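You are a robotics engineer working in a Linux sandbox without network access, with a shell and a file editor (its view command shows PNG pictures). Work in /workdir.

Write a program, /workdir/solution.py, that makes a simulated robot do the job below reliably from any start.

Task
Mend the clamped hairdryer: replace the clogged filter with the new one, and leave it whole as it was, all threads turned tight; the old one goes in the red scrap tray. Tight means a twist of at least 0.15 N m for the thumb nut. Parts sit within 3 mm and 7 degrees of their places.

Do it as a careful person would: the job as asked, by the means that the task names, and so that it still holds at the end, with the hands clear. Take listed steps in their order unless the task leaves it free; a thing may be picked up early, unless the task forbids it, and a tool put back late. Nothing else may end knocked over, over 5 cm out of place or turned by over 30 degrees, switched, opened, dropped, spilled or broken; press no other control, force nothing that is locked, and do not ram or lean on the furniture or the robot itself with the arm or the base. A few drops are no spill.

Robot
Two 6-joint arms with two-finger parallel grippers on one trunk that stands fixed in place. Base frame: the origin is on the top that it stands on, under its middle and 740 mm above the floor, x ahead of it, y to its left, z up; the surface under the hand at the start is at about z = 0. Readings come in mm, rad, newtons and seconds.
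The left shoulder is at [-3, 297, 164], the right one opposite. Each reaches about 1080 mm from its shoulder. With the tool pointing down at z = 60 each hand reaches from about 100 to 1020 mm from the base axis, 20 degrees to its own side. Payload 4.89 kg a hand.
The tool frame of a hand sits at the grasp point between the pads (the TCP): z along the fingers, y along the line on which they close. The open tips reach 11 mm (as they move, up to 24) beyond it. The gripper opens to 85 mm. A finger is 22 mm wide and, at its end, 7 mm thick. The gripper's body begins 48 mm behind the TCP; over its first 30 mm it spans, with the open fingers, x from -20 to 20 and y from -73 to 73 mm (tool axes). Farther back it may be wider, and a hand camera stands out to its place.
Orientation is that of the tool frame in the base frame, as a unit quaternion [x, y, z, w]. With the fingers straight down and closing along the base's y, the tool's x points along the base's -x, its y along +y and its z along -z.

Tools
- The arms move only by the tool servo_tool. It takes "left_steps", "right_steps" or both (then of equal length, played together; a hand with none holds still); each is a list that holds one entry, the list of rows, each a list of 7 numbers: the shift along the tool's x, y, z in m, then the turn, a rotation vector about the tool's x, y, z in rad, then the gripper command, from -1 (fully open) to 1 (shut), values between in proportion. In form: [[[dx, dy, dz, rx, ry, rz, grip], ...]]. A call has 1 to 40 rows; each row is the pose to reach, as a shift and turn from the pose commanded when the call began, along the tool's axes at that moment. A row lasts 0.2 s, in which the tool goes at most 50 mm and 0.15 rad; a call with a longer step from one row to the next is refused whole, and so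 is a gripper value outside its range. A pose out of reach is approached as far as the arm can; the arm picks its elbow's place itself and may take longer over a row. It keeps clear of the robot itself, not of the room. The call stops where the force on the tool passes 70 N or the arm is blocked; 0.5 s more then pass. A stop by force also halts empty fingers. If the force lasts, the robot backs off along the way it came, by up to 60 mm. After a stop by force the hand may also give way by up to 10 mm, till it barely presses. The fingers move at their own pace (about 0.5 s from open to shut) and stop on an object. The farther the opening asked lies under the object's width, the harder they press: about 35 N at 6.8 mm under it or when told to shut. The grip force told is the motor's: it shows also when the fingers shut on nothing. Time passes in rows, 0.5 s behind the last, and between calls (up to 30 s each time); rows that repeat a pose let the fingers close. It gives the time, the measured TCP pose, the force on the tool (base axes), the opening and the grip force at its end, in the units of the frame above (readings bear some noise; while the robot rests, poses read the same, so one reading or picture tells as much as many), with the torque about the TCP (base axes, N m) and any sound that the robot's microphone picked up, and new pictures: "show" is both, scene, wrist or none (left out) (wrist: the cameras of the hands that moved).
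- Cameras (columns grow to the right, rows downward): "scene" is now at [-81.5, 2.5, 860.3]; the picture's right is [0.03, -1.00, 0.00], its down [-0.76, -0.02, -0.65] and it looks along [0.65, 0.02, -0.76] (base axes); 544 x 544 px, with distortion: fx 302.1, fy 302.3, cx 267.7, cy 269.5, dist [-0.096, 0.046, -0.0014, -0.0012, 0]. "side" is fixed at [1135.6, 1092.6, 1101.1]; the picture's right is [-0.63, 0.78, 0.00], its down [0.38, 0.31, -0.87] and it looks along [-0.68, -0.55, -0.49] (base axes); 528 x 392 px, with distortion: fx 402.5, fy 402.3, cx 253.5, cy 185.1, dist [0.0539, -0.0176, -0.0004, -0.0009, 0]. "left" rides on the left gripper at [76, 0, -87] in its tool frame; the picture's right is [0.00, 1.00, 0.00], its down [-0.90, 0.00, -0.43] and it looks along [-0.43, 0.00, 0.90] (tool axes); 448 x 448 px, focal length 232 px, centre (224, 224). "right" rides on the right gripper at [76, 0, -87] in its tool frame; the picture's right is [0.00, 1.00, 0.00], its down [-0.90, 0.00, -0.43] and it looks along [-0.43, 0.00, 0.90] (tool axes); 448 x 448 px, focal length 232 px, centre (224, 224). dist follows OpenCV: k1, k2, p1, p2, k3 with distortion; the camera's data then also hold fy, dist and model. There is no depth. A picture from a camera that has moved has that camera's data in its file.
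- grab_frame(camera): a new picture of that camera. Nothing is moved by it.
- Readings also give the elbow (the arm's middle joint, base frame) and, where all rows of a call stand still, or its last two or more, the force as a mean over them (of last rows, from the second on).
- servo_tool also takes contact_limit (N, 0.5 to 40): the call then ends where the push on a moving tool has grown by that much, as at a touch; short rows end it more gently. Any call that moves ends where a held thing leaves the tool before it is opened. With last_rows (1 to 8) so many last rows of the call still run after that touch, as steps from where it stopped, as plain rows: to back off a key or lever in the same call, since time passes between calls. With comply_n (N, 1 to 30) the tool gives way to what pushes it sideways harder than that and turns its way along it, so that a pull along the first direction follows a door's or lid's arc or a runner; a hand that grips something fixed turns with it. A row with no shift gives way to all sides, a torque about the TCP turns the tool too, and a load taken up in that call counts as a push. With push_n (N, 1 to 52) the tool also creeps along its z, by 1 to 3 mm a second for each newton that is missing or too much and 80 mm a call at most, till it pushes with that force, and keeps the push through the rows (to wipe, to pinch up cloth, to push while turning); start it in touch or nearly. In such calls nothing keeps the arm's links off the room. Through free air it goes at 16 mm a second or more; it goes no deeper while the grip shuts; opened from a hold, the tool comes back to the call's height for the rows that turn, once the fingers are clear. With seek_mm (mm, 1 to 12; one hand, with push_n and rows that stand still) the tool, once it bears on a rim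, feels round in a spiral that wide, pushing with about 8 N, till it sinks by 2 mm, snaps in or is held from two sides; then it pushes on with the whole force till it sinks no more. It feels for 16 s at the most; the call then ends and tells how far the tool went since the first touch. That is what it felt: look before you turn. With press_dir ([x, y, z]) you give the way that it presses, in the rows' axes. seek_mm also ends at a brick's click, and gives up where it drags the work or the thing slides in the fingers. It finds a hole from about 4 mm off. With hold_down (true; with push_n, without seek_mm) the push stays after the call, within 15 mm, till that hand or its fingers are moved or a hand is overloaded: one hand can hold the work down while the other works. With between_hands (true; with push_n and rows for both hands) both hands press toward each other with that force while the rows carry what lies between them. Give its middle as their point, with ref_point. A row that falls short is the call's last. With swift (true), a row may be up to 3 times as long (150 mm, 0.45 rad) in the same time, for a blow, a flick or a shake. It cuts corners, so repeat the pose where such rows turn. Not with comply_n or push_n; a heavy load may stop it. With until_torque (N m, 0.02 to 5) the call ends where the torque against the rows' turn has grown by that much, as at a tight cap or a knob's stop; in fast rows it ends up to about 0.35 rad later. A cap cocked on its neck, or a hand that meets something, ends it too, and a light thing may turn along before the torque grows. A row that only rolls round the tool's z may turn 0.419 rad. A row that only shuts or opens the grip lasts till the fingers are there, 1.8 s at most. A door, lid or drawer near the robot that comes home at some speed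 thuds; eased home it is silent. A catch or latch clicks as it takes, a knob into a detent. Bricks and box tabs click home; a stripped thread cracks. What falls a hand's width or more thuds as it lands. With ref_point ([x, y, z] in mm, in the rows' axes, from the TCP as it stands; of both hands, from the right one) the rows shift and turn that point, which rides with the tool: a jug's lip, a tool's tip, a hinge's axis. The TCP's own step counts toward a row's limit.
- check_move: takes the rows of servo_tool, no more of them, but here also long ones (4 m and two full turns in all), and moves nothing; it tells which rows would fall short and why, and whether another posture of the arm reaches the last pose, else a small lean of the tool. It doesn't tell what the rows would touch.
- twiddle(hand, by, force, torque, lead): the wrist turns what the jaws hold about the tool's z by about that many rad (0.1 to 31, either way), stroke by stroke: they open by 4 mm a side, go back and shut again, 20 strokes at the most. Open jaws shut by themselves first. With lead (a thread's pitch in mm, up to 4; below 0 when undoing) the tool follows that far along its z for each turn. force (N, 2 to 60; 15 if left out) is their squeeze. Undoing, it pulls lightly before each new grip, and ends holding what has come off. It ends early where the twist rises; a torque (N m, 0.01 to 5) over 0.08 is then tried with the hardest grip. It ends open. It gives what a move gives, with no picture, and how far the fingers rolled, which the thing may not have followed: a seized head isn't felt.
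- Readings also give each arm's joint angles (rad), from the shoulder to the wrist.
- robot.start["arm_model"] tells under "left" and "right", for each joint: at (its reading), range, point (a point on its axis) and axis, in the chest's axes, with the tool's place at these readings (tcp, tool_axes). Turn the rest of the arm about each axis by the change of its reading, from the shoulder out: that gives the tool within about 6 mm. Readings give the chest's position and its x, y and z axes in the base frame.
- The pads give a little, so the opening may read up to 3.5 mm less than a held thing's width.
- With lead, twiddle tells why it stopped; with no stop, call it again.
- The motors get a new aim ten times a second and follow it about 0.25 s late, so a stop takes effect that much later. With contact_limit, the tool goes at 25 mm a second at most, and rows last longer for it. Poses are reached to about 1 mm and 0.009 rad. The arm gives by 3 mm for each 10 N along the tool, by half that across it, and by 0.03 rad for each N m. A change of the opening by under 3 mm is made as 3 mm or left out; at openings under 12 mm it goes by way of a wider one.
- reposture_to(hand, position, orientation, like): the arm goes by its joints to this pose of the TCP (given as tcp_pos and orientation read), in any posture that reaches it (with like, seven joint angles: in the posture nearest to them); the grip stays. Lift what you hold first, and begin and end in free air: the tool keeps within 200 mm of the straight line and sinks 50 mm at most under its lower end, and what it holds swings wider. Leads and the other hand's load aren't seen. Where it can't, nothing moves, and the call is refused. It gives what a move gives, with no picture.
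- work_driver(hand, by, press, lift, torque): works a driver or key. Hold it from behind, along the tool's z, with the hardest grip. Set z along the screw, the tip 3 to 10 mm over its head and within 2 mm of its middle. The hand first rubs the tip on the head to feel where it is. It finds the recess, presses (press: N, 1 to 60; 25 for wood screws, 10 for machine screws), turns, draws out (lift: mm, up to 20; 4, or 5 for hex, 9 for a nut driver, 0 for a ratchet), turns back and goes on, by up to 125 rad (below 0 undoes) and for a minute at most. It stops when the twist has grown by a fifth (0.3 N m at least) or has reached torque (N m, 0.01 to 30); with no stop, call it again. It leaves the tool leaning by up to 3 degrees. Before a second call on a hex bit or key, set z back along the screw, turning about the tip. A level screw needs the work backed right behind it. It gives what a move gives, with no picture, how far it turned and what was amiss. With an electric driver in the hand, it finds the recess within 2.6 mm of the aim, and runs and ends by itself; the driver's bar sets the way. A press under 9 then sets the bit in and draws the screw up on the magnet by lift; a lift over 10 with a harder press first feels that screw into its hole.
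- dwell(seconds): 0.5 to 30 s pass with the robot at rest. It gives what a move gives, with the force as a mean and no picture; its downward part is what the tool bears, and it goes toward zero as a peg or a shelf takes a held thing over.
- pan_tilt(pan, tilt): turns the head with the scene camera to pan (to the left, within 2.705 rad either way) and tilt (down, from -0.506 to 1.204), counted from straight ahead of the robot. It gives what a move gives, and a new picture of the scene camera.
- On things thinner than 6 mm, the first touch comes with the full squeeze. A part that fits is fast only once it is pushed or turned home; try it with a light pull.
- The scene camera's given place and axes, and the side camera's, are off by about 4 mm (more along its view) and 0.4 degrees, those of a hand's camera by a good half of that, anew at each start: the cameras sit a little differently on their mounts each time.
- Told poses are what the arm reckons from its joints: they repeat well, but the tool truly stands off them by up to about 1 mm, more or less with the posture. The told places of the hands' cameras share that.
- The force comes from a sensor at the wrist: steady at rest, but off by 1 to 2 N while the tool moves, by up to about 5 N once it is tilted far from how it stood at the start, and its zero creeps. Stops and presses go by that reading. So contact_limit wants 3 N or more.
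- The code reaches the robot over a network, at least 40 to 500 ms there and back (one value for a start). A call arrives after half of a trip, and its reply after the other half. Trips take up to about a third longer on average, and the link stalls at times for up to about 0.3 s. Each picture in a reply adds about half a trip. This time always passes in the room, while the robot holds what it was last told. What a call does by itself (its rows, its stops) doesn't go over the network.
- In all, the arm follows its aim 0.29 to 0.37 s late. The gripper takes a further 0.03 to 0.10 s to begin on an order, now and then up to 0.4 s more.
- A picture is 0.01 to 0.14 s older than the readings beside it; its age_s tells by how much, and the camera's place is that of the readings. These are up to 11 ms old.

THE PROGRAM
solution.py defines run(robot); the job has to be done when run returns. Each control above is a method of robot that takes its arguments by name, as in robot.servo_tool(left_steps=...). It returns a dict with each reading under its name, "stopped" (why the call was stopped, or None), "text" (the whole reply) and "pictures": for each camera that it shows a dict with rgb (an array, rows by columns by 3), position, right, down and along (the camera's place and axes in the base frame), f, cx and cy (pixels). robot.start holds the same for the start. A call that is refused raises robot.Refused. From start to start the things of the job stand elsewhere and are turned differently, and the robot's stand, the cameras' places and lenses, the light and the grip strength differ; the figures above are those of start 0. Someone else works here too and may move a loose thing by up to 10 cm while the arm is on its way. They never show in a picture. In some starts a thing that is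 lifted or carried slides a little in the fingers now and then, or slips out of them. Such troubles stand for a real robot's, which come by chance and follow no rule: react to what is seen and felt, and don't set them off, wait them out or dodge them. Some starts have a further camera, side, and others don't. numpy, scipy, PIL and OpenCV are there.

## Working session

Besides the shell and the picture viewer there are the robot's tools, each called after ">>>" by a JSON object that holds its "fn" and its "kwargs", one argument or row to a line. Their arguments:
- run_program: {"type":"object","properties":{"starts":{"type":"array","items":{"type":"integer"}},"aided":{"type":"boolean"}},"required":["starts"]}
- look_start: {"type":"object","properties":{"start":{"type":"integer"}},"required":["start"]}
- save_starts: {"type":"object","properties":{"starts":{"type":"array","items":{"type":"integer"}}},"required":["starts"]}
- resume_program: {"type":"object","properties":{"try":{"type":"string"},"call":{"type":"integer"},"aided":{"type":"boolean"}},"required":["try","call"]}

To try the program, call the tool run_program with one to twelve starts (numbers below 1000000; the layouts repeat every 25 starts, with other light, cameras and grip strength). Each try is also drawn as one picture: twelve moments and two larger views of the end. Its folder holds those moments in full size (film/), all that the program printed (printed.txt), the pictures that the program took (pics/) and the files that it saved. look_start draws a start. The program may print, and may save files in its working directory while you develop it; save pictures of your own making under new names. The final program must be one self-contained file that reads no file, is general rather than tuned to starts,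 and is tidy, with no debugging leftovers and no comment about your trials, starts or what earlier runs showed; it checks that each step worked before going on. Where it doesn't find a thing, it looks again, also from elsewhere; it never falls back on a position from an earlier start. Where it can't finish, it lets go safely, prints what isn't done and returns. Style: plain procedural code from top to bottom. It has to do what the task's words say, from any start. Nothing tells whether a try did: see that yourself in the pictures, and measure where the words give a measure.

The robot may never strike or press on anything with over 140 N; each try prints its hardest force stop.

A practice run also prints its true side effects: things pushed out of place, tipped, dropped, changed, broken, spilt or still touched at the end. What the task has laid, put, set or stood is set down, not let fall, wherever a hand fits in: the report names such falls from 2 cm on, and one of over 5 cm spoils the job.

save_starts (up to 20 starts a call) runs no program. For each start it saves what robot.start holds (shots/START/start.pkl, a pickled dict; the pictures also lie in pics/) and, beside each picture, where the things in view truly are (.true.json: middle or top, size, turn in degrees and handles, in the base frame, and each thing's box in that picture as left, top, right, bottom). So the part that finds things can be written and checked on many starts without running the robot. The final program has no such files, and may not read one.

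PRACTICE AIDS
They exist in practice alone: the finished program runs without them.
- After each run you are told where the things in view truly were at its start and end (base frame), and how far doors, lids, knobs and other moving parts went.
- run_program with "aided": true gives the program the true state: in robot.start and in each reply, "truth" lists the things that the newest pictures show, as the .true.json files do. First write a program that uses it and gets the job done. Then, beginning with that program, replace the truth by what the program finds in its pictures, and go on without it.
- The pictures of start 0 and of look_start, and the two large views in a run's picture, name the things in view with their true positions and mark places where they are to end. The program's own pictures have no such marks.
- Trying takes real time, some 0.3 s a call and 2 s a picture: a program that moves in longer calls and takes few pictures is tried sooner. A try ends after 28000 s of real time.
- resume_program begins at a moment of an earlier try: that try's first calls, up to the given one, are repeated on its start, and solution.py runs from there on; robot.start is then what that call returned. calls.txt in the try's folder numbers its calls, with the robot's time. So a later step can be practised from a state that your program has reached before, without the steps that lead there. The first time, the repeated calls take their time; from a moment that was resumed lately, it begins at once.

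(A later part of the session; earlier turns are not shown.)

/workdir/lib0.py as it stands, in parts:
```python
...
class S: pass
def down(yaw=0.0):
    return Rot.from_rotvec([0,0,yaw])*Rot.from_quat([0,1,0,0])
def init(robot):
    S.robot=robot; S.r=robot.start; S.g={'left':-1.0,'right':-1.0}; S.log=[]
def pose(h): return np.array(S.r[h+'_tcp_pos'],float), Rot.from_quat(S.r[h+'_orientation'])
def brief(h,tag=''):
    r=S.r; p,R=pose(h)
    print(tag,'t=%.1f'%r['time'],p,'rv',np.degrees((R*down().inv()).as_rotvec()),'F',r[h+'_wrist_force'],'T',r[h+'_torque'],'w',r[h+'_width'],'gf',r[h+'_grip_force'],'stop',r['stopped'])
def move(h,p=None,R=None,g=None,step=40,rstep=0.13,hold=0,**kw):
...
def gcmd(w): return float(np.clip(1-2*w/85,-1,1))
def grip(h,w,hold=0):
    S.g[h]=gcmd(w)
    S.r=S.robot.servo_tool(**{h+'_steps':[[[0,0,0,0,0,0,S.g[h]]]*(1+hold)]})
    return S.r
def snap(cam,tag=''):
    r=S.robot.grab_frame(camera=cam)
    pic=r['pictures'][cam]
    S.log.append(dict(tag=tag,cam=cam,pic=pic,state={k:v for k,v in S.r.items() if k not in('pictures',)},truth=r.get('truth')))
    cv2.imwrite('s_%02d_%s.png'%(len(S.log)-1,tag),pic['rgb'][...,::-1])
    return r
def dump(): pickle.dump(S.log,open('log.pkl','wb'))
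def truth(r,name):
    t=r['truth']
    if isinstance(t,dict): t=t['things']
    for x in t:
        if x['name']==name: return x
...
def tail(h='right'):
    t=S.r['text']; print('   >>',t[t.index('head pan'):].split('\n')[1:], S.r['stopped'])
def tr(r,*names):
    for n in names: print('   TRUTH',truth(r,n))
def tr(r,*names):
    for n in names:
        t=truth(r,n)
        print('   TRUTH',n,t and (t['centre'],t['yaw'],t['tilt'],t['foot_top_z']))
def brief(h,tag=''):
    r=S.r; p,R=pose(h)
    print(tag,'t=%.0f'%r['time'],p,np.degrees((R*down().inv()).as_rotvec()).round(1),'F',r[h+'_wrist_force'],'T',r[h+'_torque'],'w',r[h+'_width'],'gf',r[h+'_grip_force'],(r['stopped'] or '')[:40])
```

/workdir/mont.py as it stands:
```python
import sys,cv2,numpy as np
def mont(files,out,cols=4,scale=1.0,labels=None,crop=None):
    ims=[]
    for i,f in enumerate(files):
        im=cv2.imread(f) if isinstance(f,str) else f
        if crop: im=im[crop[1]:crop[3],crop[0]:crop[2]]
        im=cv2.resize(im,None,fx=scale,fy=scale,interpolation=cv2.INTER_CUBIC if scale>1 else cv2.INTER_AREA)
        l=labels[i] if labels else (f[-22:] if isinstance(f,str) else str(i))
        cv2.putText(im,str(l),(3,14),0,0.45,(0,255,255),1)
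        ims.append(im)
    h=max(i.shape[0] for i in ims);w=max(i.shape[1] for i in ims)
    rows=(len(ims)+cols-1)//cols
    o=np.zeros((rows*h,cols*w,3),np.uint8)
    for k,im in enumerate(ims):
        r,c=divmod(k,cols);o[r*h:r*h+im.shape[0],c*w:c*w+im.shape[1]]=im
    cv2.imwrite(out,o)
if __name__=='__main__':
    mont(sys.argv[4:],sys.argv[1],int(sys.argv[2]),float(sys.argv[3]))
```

>>> {"fn": "resume_program", "kwargs": {
  "try": "007_start0",
  "call": 169,
  "aided": true
}}

```text
start 0: the program ran to its end; ended at 681 s after 21 calls; force stops 0; side effects: none; picture: runs/008_start0/film.png
truly, at the start (base frame, mm): clamped hairdryer middle [579.0, -32.0, 95.0], turned 31.0 degrees; new filter middle [588.0, -280.0, 12.0], turned -76.0 degrees; lint screen middle [555.0, -61.0, 172.0], turned 31.0 degrees; intake cover middle [555.0, -61.0, 167.0], turned 31.0 degrees; thumb nut middle [555.0, -61.0, 189.0], turned 31.0 degrees; red scrap tray top [614.0, 231.0, 5.0], turned 67.0 degrees; dryer leaflet middle [311.0, -5.0, 133.0], turned 91.0 degrees
truly, at the end (base frame, mm): clamped hairdryer middle [578.0, -33.0, 95.0], turned 31.0 degrees; new filter middle [555.0, -61.0, 160.0], turned -72.0 degrees; lint screen middle [555.0, -61.0, 172.0], turned 30.0 degrees; intake cover middle [555.0, -62.0, 167.0], turned 30.0 degrees; thumb nut middle [554.0, -61.0, 189.0], turned 15.0 degrees; clogged filter middle [614.0, 231.0, 12.0], turned 32.0 degrees; red scrap tray top [614.0, 231.0, 5.0], turned 67.0 degrees; dryer leaflet middle [311.0, -5.0, 133.0], turned 91.0 degrees; spares tray middle [563.0, -272.0, 6.0], turned 102.0 degrees; red scrap tray middle [614.0, 231.0, 11.0], turned 67.0 degrees
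   TRUTH thumb nut ([555.0, -61.0, 195.0], 32.0, 0, [188.0, 202.0])
tw t=546 [554.9 -61.  210.7] [  -0.9    0.9 -129.6] F [0.3, -0.5, -0.1] T [0.05, 0.04, 0.0] w 39.6 gf 0.0 
   >> ['fingers rolled: 17.977', 'strokes: 7'] None
   TRUTH thumb nut ([555.0, -61.0, 192.0], 82.0, 0, [185.0, 199.0])
tw t=609 [554.1 -61.6 208.7] [   0.1    0.4 -129.4] F [0.2, -0.2, -0.2] T [0.02, 0.04, 0.0] w 40.5 gf 0.1 
   >> ['fingers rolled: 15.708', 'strokes: 6'] None
   TRUTH thumb nut ([554.0, -61.0, 189.0], -97.0, 0, [182.0, 196.0])
tw t=660 [554.3 -61.3 207.7] [  0.5   0.8 -62.9] F [0.0, -0.3, -0.8] T [0.05, 0.01, 0.02] w 40.0 gf 0.1 the twist at the wrist rose to the torqu
   >> ['fingers rolled: 6.964', 'strokes: 6', 'stopped: the twist at the wrist rose to the torque asked for'] the twist at the wrist rose to the torque asked for
   TRUTH thumb nut ([554.0, -61.0, 189.0], 17.0, 0, [182.0, 196.0])
 t=663 [554.8 -60.8 208.2] [ 0.1 -0.2  0.2] F [0.3, -0.3, -0.5] T [0.02, 0.05, 0.0] w 40.0 gf 0.1 
grip t=664 [554.8 -61.1 208.4] [ 0.1 -0.2  0.2] F [0.3, -2.3, 0.1] T [0.01, 0.06, -0.02] w 25.5 gf 34.4 
twist t=666 [554.8 -61.1 208.4] [ 0.1 -0.2 -0.5] F [0.3, -0.5, -0.1] T [-0.03, 0.1, 0.2] w 26.0 gf 34.4 
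   TRUTH thumb nut ([554.0, -61.0, 189.0], 17.0, 0, [182.0, 196.0])
twist t=669 [554.7 -61.1 208.4] [ 0.1 -0.2 -1.7] F [-0.5, -0.5, 0.1] T [0.07, -0.05, 0.25] w 26.0 gf 35.2 
   TRUTH thumb nut ([554.0, -61.0, 189.0], 16.0, 0, [182.0, 196.0])
twist t=672 [554.7 -61.1 208.4] [ 0.  -0.2 -2.6] F [-0.4, -1.0, 0.8] T [0.1, 0.08, 0.22] w 26.0 gf 35.2 
   TRUTH thumb nut ([554.0, -61.0, 189.0], 16.0, 0, [182.0, 196.0])
twist t=675 [554.7 -61.1 208.3] [ 0.  -0.3 -3.8] F [-0.1, -0.5, 0.4] T [-0.06, 0.1, 0.3] w 26.0 gf 35.1 
   TRUTH thumb nut ([554.0, -61.0, 189.0], 16.0, 0, [182.0, 196.0])
twist t=677 [554.6 -61.1 208.3] [ 0.  -0.3 -5. ] F [0.7, -0.3, -0.2] T [0.04, 0.0, 0.34] w 26.0 gf 34.6 
   TRUTH thumb nut ([554.0, -61.0, 189.0], 15.0, 0, [182.0, 196.0])
 t=680 [555.  -60.7 299.8] [ 0.1  0.3 -0.2] F [0.3, -0.7, -0.7] T [0.1, 0.07, -0.01] w 45.3 gf 0.0
```

```bash
cd /workdir; cat > geo.py <<'E'
import numpy as np, cv2, pickle, json, glob, os
def project(pic,P):
    d=np.asarray(P,float)-pic['position']
    z=d@pic['along']; z=np.where(z>1,z,1)
    x=d@pic['right']/z; y=d@pic['down']/z
    if 'dist' in pic:
        k1,k2,p1,p2,k3=pic['dist']; r2=x*x+y*y; s=1+r2*(k1+r2*(k2+r2*k3))
        x,y=x*s+2*p1*x*y+p2*(r2+2*x*x), y*s+p1*(r2+2*y*y)+2*p2*x*y
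    return np.stack([pic['cx']+pic['f']*x,pic['cy']+pic.get('fy',pic['f'])*y],-1)
def ortho(pic,x0,x1,y0,y1,z,s,interp=cv2.INTER_CUBIC):
    X,Y=np.meshgrid(np.arange(x0,x1,s),np.arange(y0,y1,s),indexing='ij')
    uv=project(pic,np.stack([X,Y,np.full_like(X,z,dtype=float)],-1)).astype(np.float32)
    return cv2.remap(pic['rgb'],uv[...,0],uv[...,1],interp)
STARTS=[i for i in range(25) if i!=4]
def load(i):
    s=pickle.load(open(f'shots/{i}/start.pkl','rb')); T={}
    for f in glob.glob(f'shots/{i}/pics/*.true.json'):
        for t in json.load(open(f))['things']:
            if t['name'] not in T or 'centre' in t: T[t['name']]=t
    return s,T
E
python3 -c "
from geo import *; from mont import mont
ims=[]
for i in STARTS:
    s,T=load(i); o=ortho(s['pictures']['scene'],100,1000,-800,800,0,4.)[::-1,::-1,::-1].copy()
    for x in (400,600,800): cv2.line(o,(0,(1000-x)//4),(12,(1000-x)//4),(0,255,0))
    for y in (-600,-400,-200,0,200,400,600): cv2.line(o,((800-y)//4,215),((800-y)//4,225),(0,255,0))
    ims.append(o)
mont(ims,'v/a.png',4,1,labels=STARTS)"
```

```text
(no output)
```

View /workdir/v/a.png

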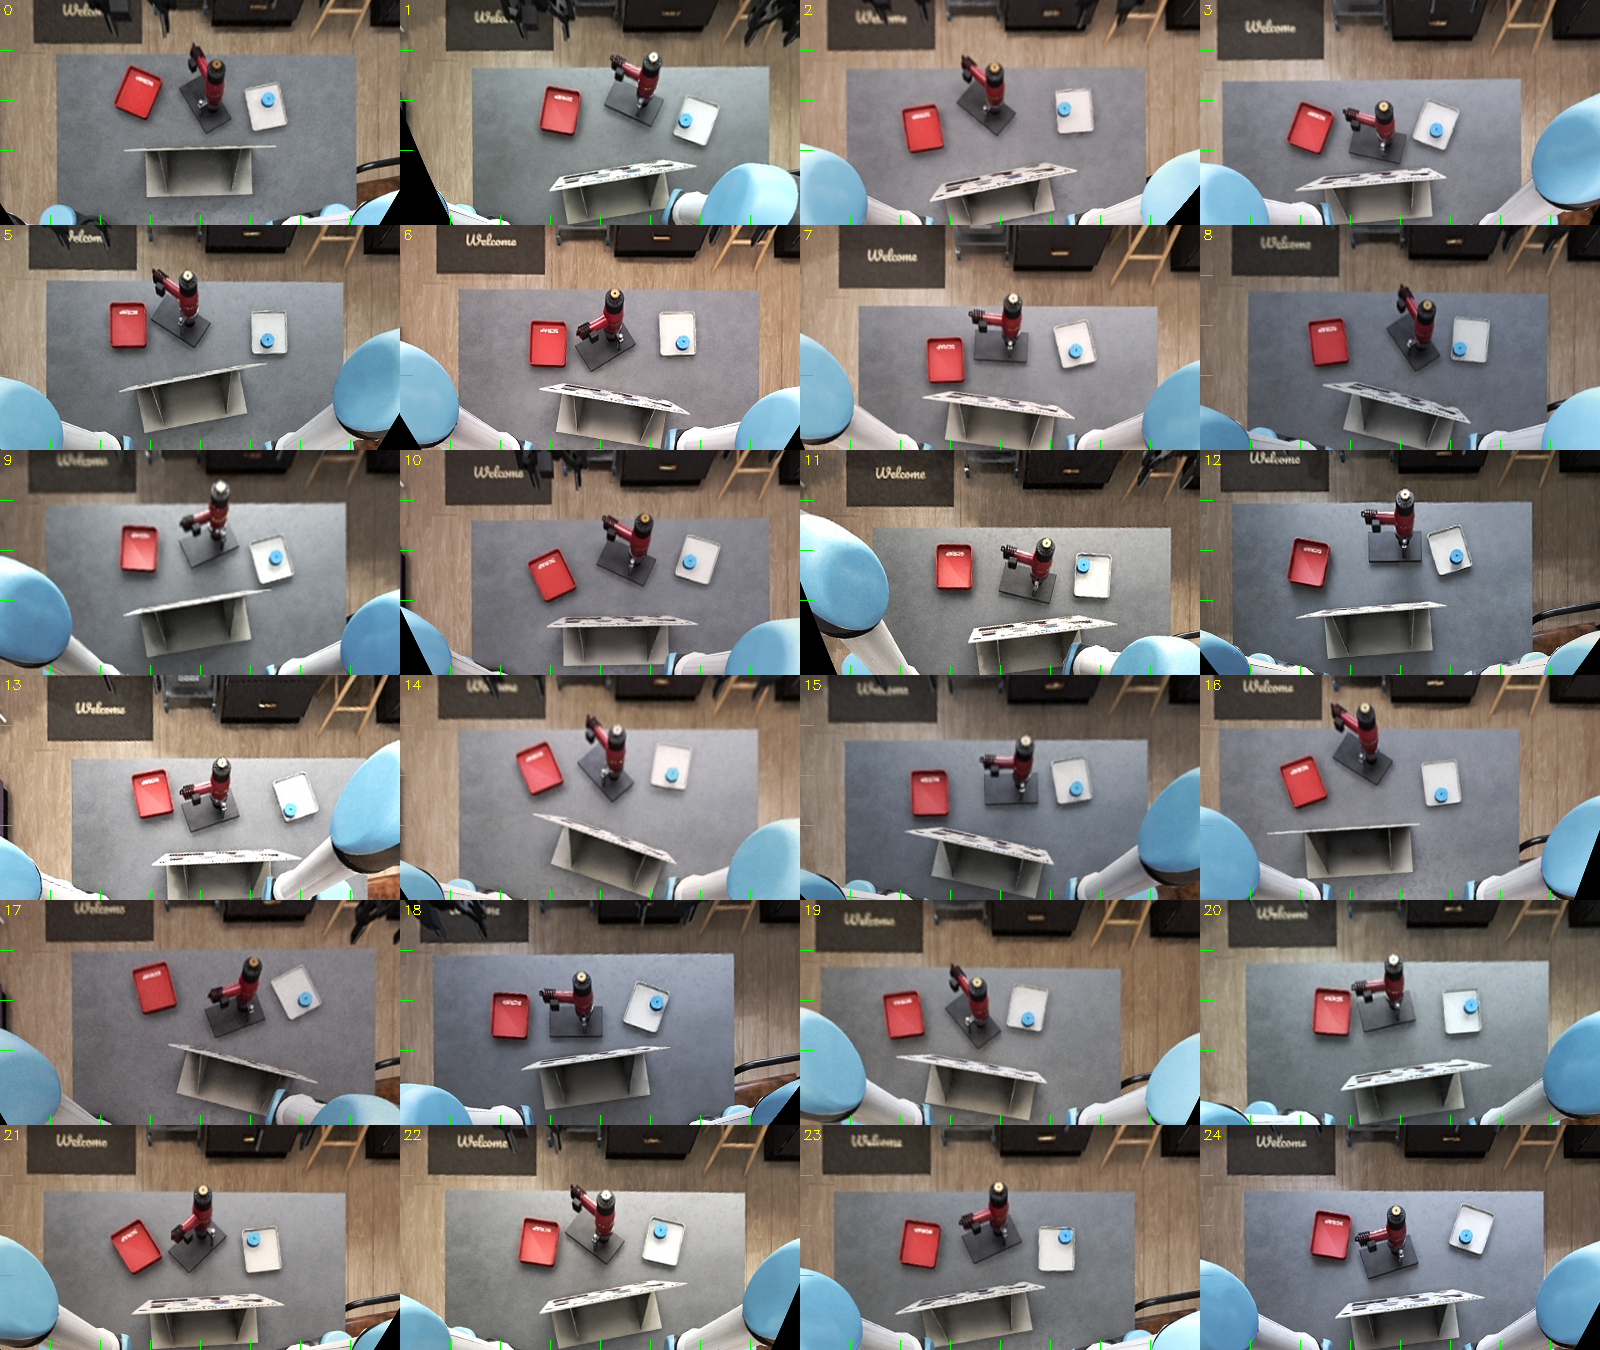

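```bash
cd /workdir; cat > m1.py <<'E'
def run(robot):
    init(robot)
    h='right'
    A=np.array([555,-61.])
    S.g[h]=gcmd(40)
    def seek(name,z1,push):
        move(h,[*(A+[1.5,1.5]),222],down(0))
        move(h,[*(A+[1.5,1.5]),z1],down(0),step=1,contact_limit=3); brief(h,'touch')
        r=snap(h,'on'); tr(r,name)
        for k in range(2):
            S.r=robot.servo_tool(right_steps=[[[0,0,0,0,0,0,S.g[h]]]*5],push_n=push,seek_mm=5); brief(h,'seek'); tail()
            r=snap(h,'seek'); tr(r,name)
            if pose(h)[0][2]<z1+5: break
    grip(h,32,3); brief(h,'grip')
    r=snap(h,'sq'); tr(r,'new filter')
    seek('new filter',175,3)
    grip(h,66,1)
    for name,xy,wg,wo,z0,z1 in (('lint screen',[639,-440],46,66,22.5,189.5),('intake cover',[470,-440],54,75,31,183),('thumb nut',[561,-440],22,42,25.5,212)):
        move(h,[*A,260],down(0))
        move(h,[*xy,260],down(0),gcmd(wo))
        move(h,[*xy,50],down(0))
        move(h,[*xy,z0],down(0),step=10)
        grip(h,wg,2); brief(h,'grip')
        move(h,[*xy,260],down(0))
        move(h,[*A,260],down(0))
        seek(name,z1-4,6)
        if name!='thumb nut': grip(h,wo,1)
    dump()
E
cat lib0.py m1.py > solution.py
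```

```text
(no output)
```

>>> {"fn": "resume_program", "kwargs": {
  "try": "007_start0",
  "call": 131,
  "aided": true
}}

```text
start 0: the program ran to its end; ended at 544 s after 50 calls; force stops 0; side effects: dry nut is still touched; picture: runs/009_start0/film.png
truly, at the start (base frame, mm): clamped hairdryer middle [579.0, -32.0, 95.0], turned 31.0 degrees; new filter middle [588.0, -280.0, 12.0], turned -76.0 degrees; lint screen middle [555.0, -61.0, 172.0], turned 31.0 degrees; intake cover middle [555.0, -61.0, 167.0], turned 31.0 degrees; thumb nut middle [555.0, -61.0, 189.0], turned 31.0 degrees; red scrap tray top [614.0, 231.0, 5.0], turned 67.0 degrees; dryer leaflet middle [311.0, -5.0, 133.0], turned 91.0 degrees
truly, at the end (base frame, mm): clamped hairdryer middle [579.0, -33.0, 95.0], turned 31.0 degrees; new filter middle [555.0, -61.0, 160.0], turned -47.0 degrees; lint screen middle [555.0, -61.0, 172.0], turned 29.0 degrees; intake cover middle [555.0, -62.0, 167.0], turned 32.0 degrees; thumb nut middle [555.0, -61.0, 195.0], turned 47.0 degrees; clogged filter middle [614.0, 231.0, 12.0], turned 32.0 degrees; red scrap tray top [614.0, 231.0, 5.0], turned 67.0 degrees; dryer leaflet middle [311.0, -5.0, 133.0], turned 91.0 degrees; spares tray middle [563.0, -272.0, 6.0], turned 102.0 degrees; red scrap tray middle [614.0, 231.0, 11.0], turned 67.0 degrees
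T [0.15, 0.08, 0.0] w 31.3 gf 0.0 
   >> [] None
   TRUTH new filter ([555.0, -61.0, 158.0], -46.0, 0, [150.0, 165.0])
grip t=473 [ 639.2 -439.3   22.5] [0.1 0.2 0. ] F [0.7, -0.3, 0.3] T [0.03, 0.11, 0.02] w 52.0 gf 19.8 
touch t=482 [556.4 -59.9 211.6] [-0.1  0.5  0. ] F [0.7, -0.8, 0.4] T [0.06, 0.14, 0.02] w 52.0 gf 20.4 stopped in row 13 (right hand): the forc
   TRUTH lint screen ([556.0, -60.0, 194.0], 31.0, 0, [189.0, 199.0])
seek t=487 [555.4 -60.1 188.6] [-0.1  0.3  0. ] F [0.4, -0.5, 1.0] T [0.05, 0.0, 0.0] w 52.0 gf 20.4 stopped in row 5 (right hand): it sank a
   >> ['stopped in row 5 (right hand): it sank and bears again, or is held from two sides; the commanded pose is now the measured one'] stopped in row 5 (right hand): it sank and bears again, or is held from two sides; the commanded pose is now the measured one
   TRUTH lint screen ([555.0, -60.0, 172.0], 31.0, 0, [167.0, 177.0])
grip t=498 [ 470.3 -439.6   30.9] [ 0.  -0.3  0. ] F [0.7, -0.2, 0.3] T [0.03, 0.09, 0.0] w 58.9 gf 20.2 
touch t=511 [556.8 -59.8 197. ] [0.1 0.2 0. ] F [0.5, 0.0, -0.3] T [-0.01, 0.1, 0.01] w 58.9 gf 20.2 stopped in row 3 (right hand): the force
   TRUTH intake cover ([556.0, -60.0, 181.0], 31.0, 1, [165.0, 196.0])
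seek t=517 [556.  -60.3 182.7] [-0.5 -0.2 -0.1] F [0.5, -0.4, 0.7] T [0.09, 0.04, 0.01] w 58.9 gf 19.6 stopped in row 5 (right hand): it sank a
   >> ['stopped in row 5 (right hand): it sank and bears again, or is held from two sides; the commanded pose is now the measured one'] stopped in row 5 (right hand): it sank and bears again, or is held from two sides; the commanded pose is now the measured one
   TRUTH intake cover ([555.0, -61.0, 167.0], 33.0, 0, [152.0, 182.0])
grip t=528 [ 560.9 -439.5   25. ] [-0.5  0.  -0.1] F [0.5, -0.6, 0.1] T [0.08, 0.05, 0.01] w 26.5 gf 20.4 
touch t=537 [556.9 -59.6 214.4] [-0.1 -0.2  0. ] F [0.6, -0.5, 0.5] T [0.04, 0.1, 0.02] w 26.5 gf 20.6 stopped in row 11 (right hand): the forc
   TRUTH thumb nut ([557.0, -60.0, 197.0], 33.0, 0, [190.0, 204.0])
seek t=544 [555.  -60.9 211.7] [-0.3 -0.5  0. ] F [1.5, -0.9, 0.0] T [0.0, 0.15, 0.03] w 25.5 gf 18.0 stopped in row 5 (right hand): it sank a
   >> ['stopped in row 5 (right hand): it sank and bears again, or is held from two sides; the commanded pose is now the measured one'] stopped in row 5 (right hand): it sank and bears again, or is held from two sides; the commanded pose is now the measured one
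   TRUTH thumb nut ([555.0, -61.0, 195.0], 47.0, 0, [188.0, 202.0])
```

```bash
cd /workdir; head -12 runs/009_start0/printed.txt | cut -c1-260;  python3 -c "
from mont import *
import glob
f=sorted(glob.glob('runs/009_start0/s_*'))
mont(f,'v/a.png',5,1.7,crop=(134,170,314,350))"
```

```text
grip t=414 [555.3 -60.9 220.4] [0.2 0.1 0. ] F [0.7, 0.1, 1.5] T [0.08, 0.12, 0.02] w 32.9 gf 7.1 
   TRUTH new filter ([557.0, -61.0, 196.0], -75.0, 9, [184.0, 209.0])
touch t=425 [556.  -60.8 189.6] [-0.2 -0.3 -0.2] F [0.3, 0.0, 0.1] T [0.01, 0.03, 0.01] w 31.3 gf 0.1 stopped in row 3 (right hand): the force
   TRUTH new filter ([555.0, -61.0, 159.0], -48.0, 0, [152.0, 167.0])
seek t=443 [556.8 -61.3 187.7] [ 0.   0.  -0.5] F [-0.5, -0.7, 2.2] T [0.0, 0.02, -0.01] w 31.3 gf 0.6 
   >> [] None
   TRUTH new filter ([555.0, -60.0, 158.0], -46.0, 0, [150.0, 165.0])
seek t=460 [552.4 -62.6 186.7] [ 0.  -0.1 -0.6] F [2.6, -2.6, 3.4] T [0.15, 0.08, 0.0] w 31.3 gf 0.0 
   >> [] None
   TRUTH new filter ([555.0, -61.0, 158.0], -46.0, 0, [150.0, 165.0])
grip t=473 [ 639.2 -439.3   22.5] [0.1 0.2 0. ] F [0.7, -0.3, 0.3] T [0.03, 0.11, 0.02] w 52.0 gf 19.8 
touch t=482 [556.4 -59.9 211.6] [-0.1  0.5  0. ] F [0.7, -0.8, 0.4] T [0.06, 0.14, 0.02] w 52.0 gf 20.4 stopped in row 13 (right hand): the forc
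```

View /workdir/v/a.png

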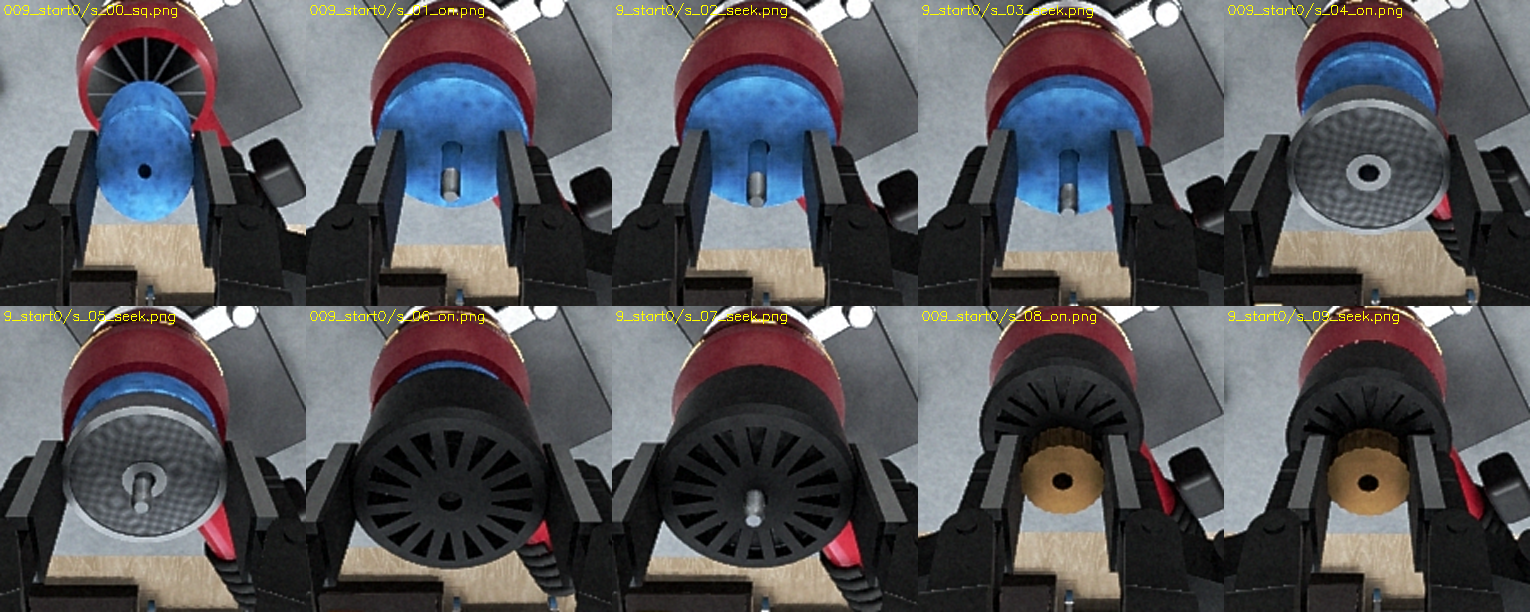

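```bash
cd /workdir; cat > t1.py <<'E'
from geo import *
from mont import mont
from scipy.optimize import least_squares, minimize
from scipy.spatial.transform import Rotation as Rot
np.set_printoptions(precision=2,suppress=True,linewidth=160)
def L(n): return pickle.load(open(glob.glob(f'runs/{n:03d}_*/log.pkl')[0],'rb'))
def fixed(pic,c):
    R=np.stack([pic['right'],pic['down'],pic['along']],1); R2=R@Rot.from_rotvec(c[3:]).as_matrix()
    return dict(pic,position=pic['position']+R@c[:3],right=R2[:,0],down=R2[:,1],along=R2[:,2])
def grads(pic):
    g=cv2.GaussianBlur(np.log(pic['rgb'].astype(np.float32)+25),(0,0),0.8)
    return cv2.Sobel(g,-1,1,0,scale=1/8),cv2.Sobel(g,-1,0,1,scale=1/8)
from scipy.ndimage import map_coordinates as mc
def samp(im,uv): return np.stack([mc(im[...,k],[uv[...,1],uv[...,0]],order=1) for k in range(3)],-1)
def sc(pic,G,c,rs):
    a=np.linspace(0,2*np.pi,90,endpoint=False); d=np.stack([np.cos(a),np.sin(a),0*a],1); t=np.stack([-np.sin(a),np.cos(a),0*a],1)
    s=0
    for r in rs:
        uv=project(pic,c+r*d); tt=project(pic,c+r*d+0.1*t)-uv; tt/=np.linalg.norm(tt,axis=1)[:,None]
        g=samp(G[0],uv)*tt[:,1:2]-samp(G[1],uv)*tt[:,0:1]
        s+=np.sqrt(np.linalg.norm(g,axis=1)).mean()
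    return s
def fit(pic,c,rs,span=4):
    G=grads(pic); c=np.array(c,float)
    cand=[c+[i,j,0] for i in np.arange(-span,span+.1,.5) for j in np.arange(-span,span+.1,.5)]
    c=max(cand,key=lambda q:sc(pic,G,q,rs))
    r=minimize(lambda q:-sc(pic,G,np.r_[q,c[2]],rs),c[:2],method='Nelder-Mead',options=dict(initial_simplex=c[:2]+np.array([[0,0],[.3,0],[0,.3]]),xatol=.01))
    return np.r_[r.x,c[2]]
if __name__=='__main__':
    log=L(3); obs=[]
    for e in log[1:7]:
        c=fit(e['pic'],[555,-61,196],[13.2,3.1]); print(c); obs.append((e['pic'],project(e['pic'],c)))
    def res(q):
        return np.r_[np.concatenate([project(fixed(p,q[:6]),q[6:])-uv for p,uv in obs])/0.2,q[:3]/2.5,q[3:6]/0.005,(q[8]-196)/0.7]
    r=least_squares(res,np.r_[np.zeros(6),555,-61,196]); print(r.x[:3],np.degrees(r.x[3:6]),r.x[6:],r.fun[:12]*0.2)
    C=r.x[:6]; np.save('c0.npy',C)
    ims=[]
    for n,tag,c,rs in ((3,'nutclose',[555,-61,196],[13.2,3.1]),(5,'nutdown',[561,-440,14],[13.2,3.1]),(5,'coverdown',[470,-440,30],[30]),(5,'cover',[555,-61,182],[30]),(5,'screen',[555,-61,177],[26,7]),(6,'screendown',[639,-440,10],[26,7,3.3]),(6,'bare',[555,-61,152],[26]),(3,'fil',[588,-280,20],[26,3.3]),(6,'bare',[555,-61,190],[2.5]),(9,'seek',[555,-61,190],[2.5])):
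        e=[e for e in L(n) if e['tag']==tag][0]; p=fixed(e['pic'],C); c=fit(p,c,rs,2); print(tag,c)
        G=grads(p); rr=np.arange(1,36,.1); s=np.array([sc(p,G,c,[r]) for r in rr])
        print('   peaks',[(round(float(rr[i]),1),round(float(s[i]),2)) for i in range(3,len(s)-3) if s[i]==s[max(0,i-8):i+9].max() and s[i]>0.2])
        o=ortho(p,c[0]-36,c[0]+36,c[1]-36,c[1]+36,c[2],0.24)[...,::-1].copy()
        o=(255*(o/255.)**0.7).astype(np.uint8)
        cv2.drawMarker(o,(150,150),(0,255,0),0,8); ims.append(o)
    mont(ims,'v/a.png',5,1)
E
python3 t1.py
```

```text
[552.21 -62.92 196.  ]
[554.61 -64.08 196.  ]
[557.25 -63.08 196.  ]
[551.23 -60.58 196.  ]
[552.43 -57.77 196.  ]
[551.81 -62.8  196.  ]
[ 1.94  2.05 -0.78] [-0.04  0.18  0.04] [554.74 -60.55 195.85] [-0.07 -0.05 -0.06  0.06  0.03  0.02  0.19 -0.21 -0.02  0.17 -0.04  0.01]
nutclose [554.59 -60.51 196.  ]
   peaks [(3.0, 0.83), (12.9, 0.72), (15.5, 0.41), (18.7, 0.29), (22.4, 0.24), (25.3, 0.22), (27.8, 0.24), (32.8, 0.23)]
nutdown [ 560.67 -439.76   14.  ]
   peaks [(2.8, 0.97), (13.0, 0.56), (17.1, 0.24)]
coverdown [ 467.56 -440.71   30.  ]
   peaks [(3.1, 0.28), (5.4, 0.29), (14.1, 0.25), (17.4, 0.24), (21.4, 0.32), (25.3, 0.4), (29.3, 0.45), (34.2, 0.21)]
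cover [552.34 -59.4  182.  ]
   peaks [(4.3, 0.23), (5.7, 0.22), (9.4, 0.25), (14.7, 0.22), (22.9, 0.3), (25.5, 0.37), (29.7, 0.46)]
screen [554.73 -60.67 177.  ]
   peaks [(1.3, 0.41), (3.5, 0.58), (7.0, 0.54), (10.9, 0.23), (12.8, 0.22), (14.0, 0.22), (15.7, 0.22), (17.4, 0.22), (18.5, 0.22), (21.1, 0.23), (23.1, 0.57), (25.8, 0.54), (29.0, 0.2), (33.8, 0.2)]
screendown [ 639.7  -439.64   10.  ]
   peaks [(2.9, 1.06), (7.0, 0.55), (11.0, 0.23), (12.6, 0.23), (13.9, 0.24), (16.4, 0.23), (18.5, 0.24), (20.8, 0.24), (23.2, 0.56), (25.8, 0.71), (28.5, 0.26)]
bare [554.84 -60.6  152.  ]
   peaks [(2.8, 0.48), (5.0, 0.27), (14.5, 0.2), (25.6, 0.57), (29.5, 0.46)]
fil [ 588.33 -279.76   20.  ]
   peaks [(3.2, 0.91), (25.3, 0.51), (29.6, 0.25)]
bare [554.38 -60.09 190.  ]
   peaks [(2.0, 0.42), (9.5, 0.29), (17.0, 0.26), (18.5, 0.28), (22.4, 0.2), (24.4, 0.2), (26.4, 0.2), (28.2, 0.21), (34.7, 0.25)]
seek [553.84 -61.58 190.  ]
   peaks [(2.3, 0.46), (12.4, 0.25), (14.0, 0.23), (18.6, 0.34), (23.6, 0.31), (28.1, 0.3)]
```

View /workdir/v/a.png

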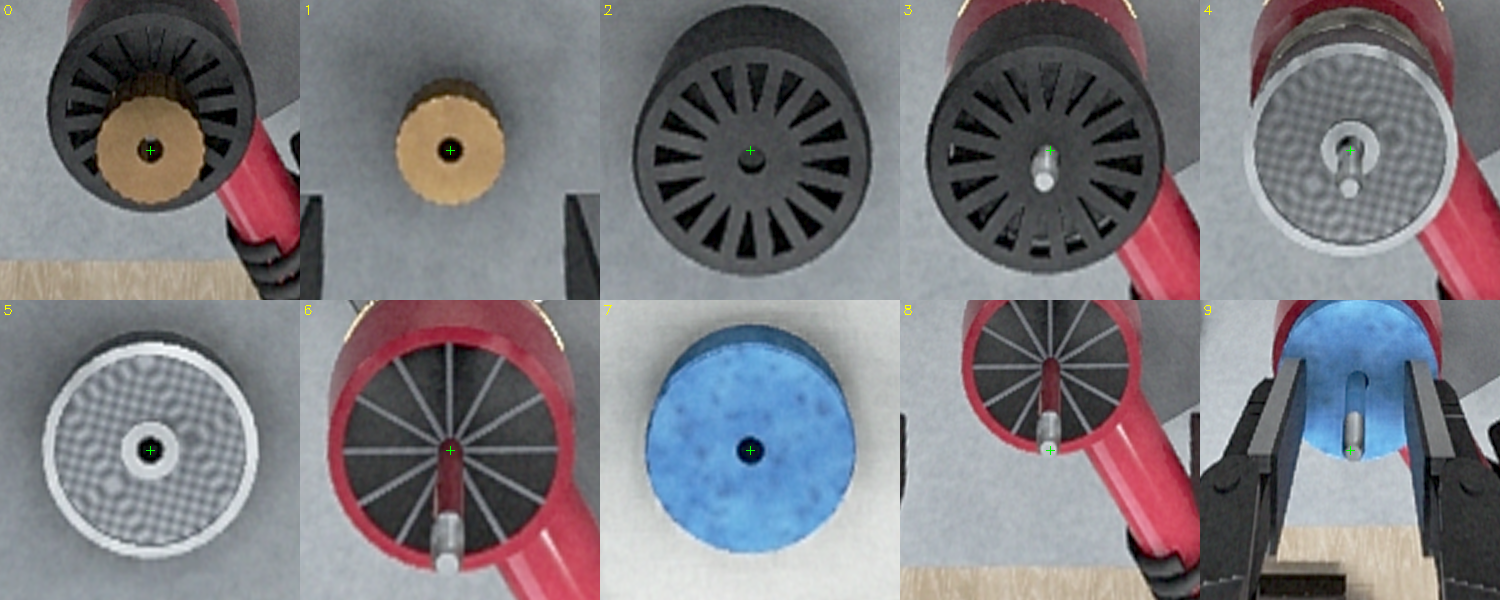

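```bash
cd /workdir; cat > m1.py <<'E'
def yaw_now(h):
    q=S.r[h+'_joint angles']; y=(q[0]-q[6])*(1 if h=='right' else -1)
    R=pose(h)[1]; m=(R*down().inv()).as_rotvec()[2]
    return y+(m-y+np.pi)%(2*np.pi)-np.pi
def unwind(h,yaw=0):
    while abs(yaw_now(h)-yaw)>2:
        move(h,None,down(yaw_now(h)+np.clip(yaw-yaw_now(h),-1.9,1.9)))
def settle(h,p,R,n=3):
    for i in range(n):
        if np.linalg.norm(pose(h)[0][:2]-p[:2])<0.3: break
        move(h,p,R)
def where(h,name,tag):
    r=snap(h,tag); t=truth(r,name)
    return t
def inhand(h,name,tag):
    r=snap(h,tag+'_'+name.split()[0]); t=truth(r,name); p,R=pose(h)
    if t is None: print(tag,name,'NOT SEEN w',S.r[h+'_width']); raise RuntimeError('lost')
    d=np.array(t['centre'])-p
    print(' ',tag,name[:6],'t=%.0f'%S.r['time'],d.round(1),'tilt',t['tilt'],'yaw',t['yaw'],'w',S.r[h+'_width'],S.r[h+'_grip_force'],(S.r['stopped'] or '')[20:70])
    if np.linalg.norm(d)>45:
        snap('scene','lost'); print(t); raise RuntimeError('lost')
    return d
def run(robot):
    init(robot)
    try: job(robot)
    except RuntimeError as e: print('ABORT',e)
    dump()
def job(robot):
    h='right'; D=down(0)
    A=np.array(truth(robot.start,'thumb nut')['centre'][:2])
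    fil=np.array(truth(robot.start,'new filter')['centre'][:2])
    t=truth(robot.start,'red scrap tray'); red=np.array(t.get('centre',t.get('top'))[:2])
    wf=[36,40,44][int(A[0])%3]; print('foam',wf)
    move('left',[*red,370],D)
    move(h,[*A,360],D); move(h,[*A,300],D); snap(h,'high')
    for yaw,z in ((0,240),(1.57,240),(-1.57,240),(0,212)):
        move(h,[*A,z],down(yaw)); t=where(h,'thumb nut','cal')
    A=np.array(t['centre'][:2])
    move(h,[*A,208],D,gcmd(42)); settle(h,np.r_[A,208],D)
    for i in range(6):
        S.r=robot.twiddle(hand=h,by=-31,force=20,lead=-1.0,torque=0.6 if i==0 else 0.07); brief(h,'tw')
        if S.r['right_width']<30: break
    S.g[h]=gcmd(22)
    spots={'thumb nut':fil+[80,-185],'intake cover':fil+[0,-195],'lint screen':fil+[-80,-195],'clogged filter':red}
    P={'thumb nut':(22,42,208,182),'intake cover':(54,76,183,152),'lint screen':(46,66,189.5,167),'clogged filter':(wf,66,176,152),'new filter':(wf,62,176,152)}
    for name in ('thumb nut','intake cover','lint screen','clogged filter'):
        wg,wo,zg,zb=P[name]
        if name=='clogged filter':
            move(h,[*fil,300],D); h='left'
        if name!='thumb nut':
            move(h,[*A,260],D,gcmd(wo)); move(h,[*A,zg+35],D); where(h,name,'seat_'+name.split()[0])
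            move(h,[*A,zg],D,step=10); grip(h,wg,2); inhand(h,name,'grip')
        p,R=pose(h)
        move(h,[*A,250],R,step=8); inhand(h,name,'lift')
        unwind(h)
        xy=spots[name]
        move(h,[*xy,250],D); move(h,[*xy,zg-zb+22],D); inhand(h,name,'carried')
        move(h,[*xy,zg-zb-5],D,step=1.5,contact_limit=3)
        grip(h,wo,1); move(h,[*xy,zg-zb+45],D); t=where(h,name,'parked_'+name.split()[0]); print('  parked',t and (np.array(t['centre'][:2])-xy,t['tilt']))
        move(h,[*xy,260],D)
    move(h,[*red,350],D); h='right'; spots['new filter']=fil
    move(h,[*A,260],D); move(h,[*A,205],D); snap(h,'bare'); move(h,[*A,260],D)
    for name in ('new filter','lint screen','intake cover','thumb nut'):
        wg,wo,zg,zb=P[name]; xy=spots[name]; z0=5 if name=='new filter' else 0
        move(h,[*xy,260],D,gcmd(wo)); move(h,[*xy,160],D); t=where(h,name,'far_'+name.split()[0]); xy1=np.array(t['centre'][:2])
        R=D
        if z0:
            t=truth(S.log[-1],'spares tray'); R=down(np.radians(t['yaw']%180-180 if t['yaw']%180>90 else t['yaw']%180))
        move(h,[*xy1,z0+zg-zb+35],R); t=where(h,name,'near_'+name.split()[0]); xy2=np.array(t['centre'][:2]); print('  moved',name,xy1-xy,xy2-xy1)
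        move(h,[*xy2,z0+zg-zb+20],R); move(h,[*xy2,z0+zg-zb],R,step=3,contact_limit=5); grip(h,wg,2); inhand(h,name,'grip')
        move(h,[*xy2,100],R); inhand(h,name,'lift')
        move(h,[*xy2,250],R); move(h,[*A,250],D); move(h,[*A,zg-zb+198],D,step=10); d=inhand(h,name,'over')
        p=np.r_[A-d[:2]*(abs(d[:2])>1.2),zg-zb+198]; settle(h,p,D)
        move(h,[*p[:2],zg-4],D,step=1.5,contact_limit=3); inhand(h,name,'touch')
        if pose(h)[0][2]>zg+6:
            S.r=robot.servo_tool(right_steps=[[[0,0,0,0,0,0,S.g[h]]]*5],push_n=3 if z0 else 6,seek_mm=5); inhand(h,name,'seek')
        if name!='thumb nut':
            grip(h,wo,1); move(h,[*A,zg+35],D); r=snap(h,'fitted_'+name.split()[0]); tr(r,name); move(h,[*A,260],D)
    for i in range(6):
        S.r=robot.twiddle(hand=h,by=31,force=20,lead=1.0,torque=0.3); brief(h,'tw')
        if S.r['stopped']: break
    S.g[h]=gcmd(42); move(h,[*A,240],pose(h)[1]); r=snap(h,'end'); tr(r,'thumb nut')
E
cat lib0.py m1.py > solution.py
```

```text
(no output)
```

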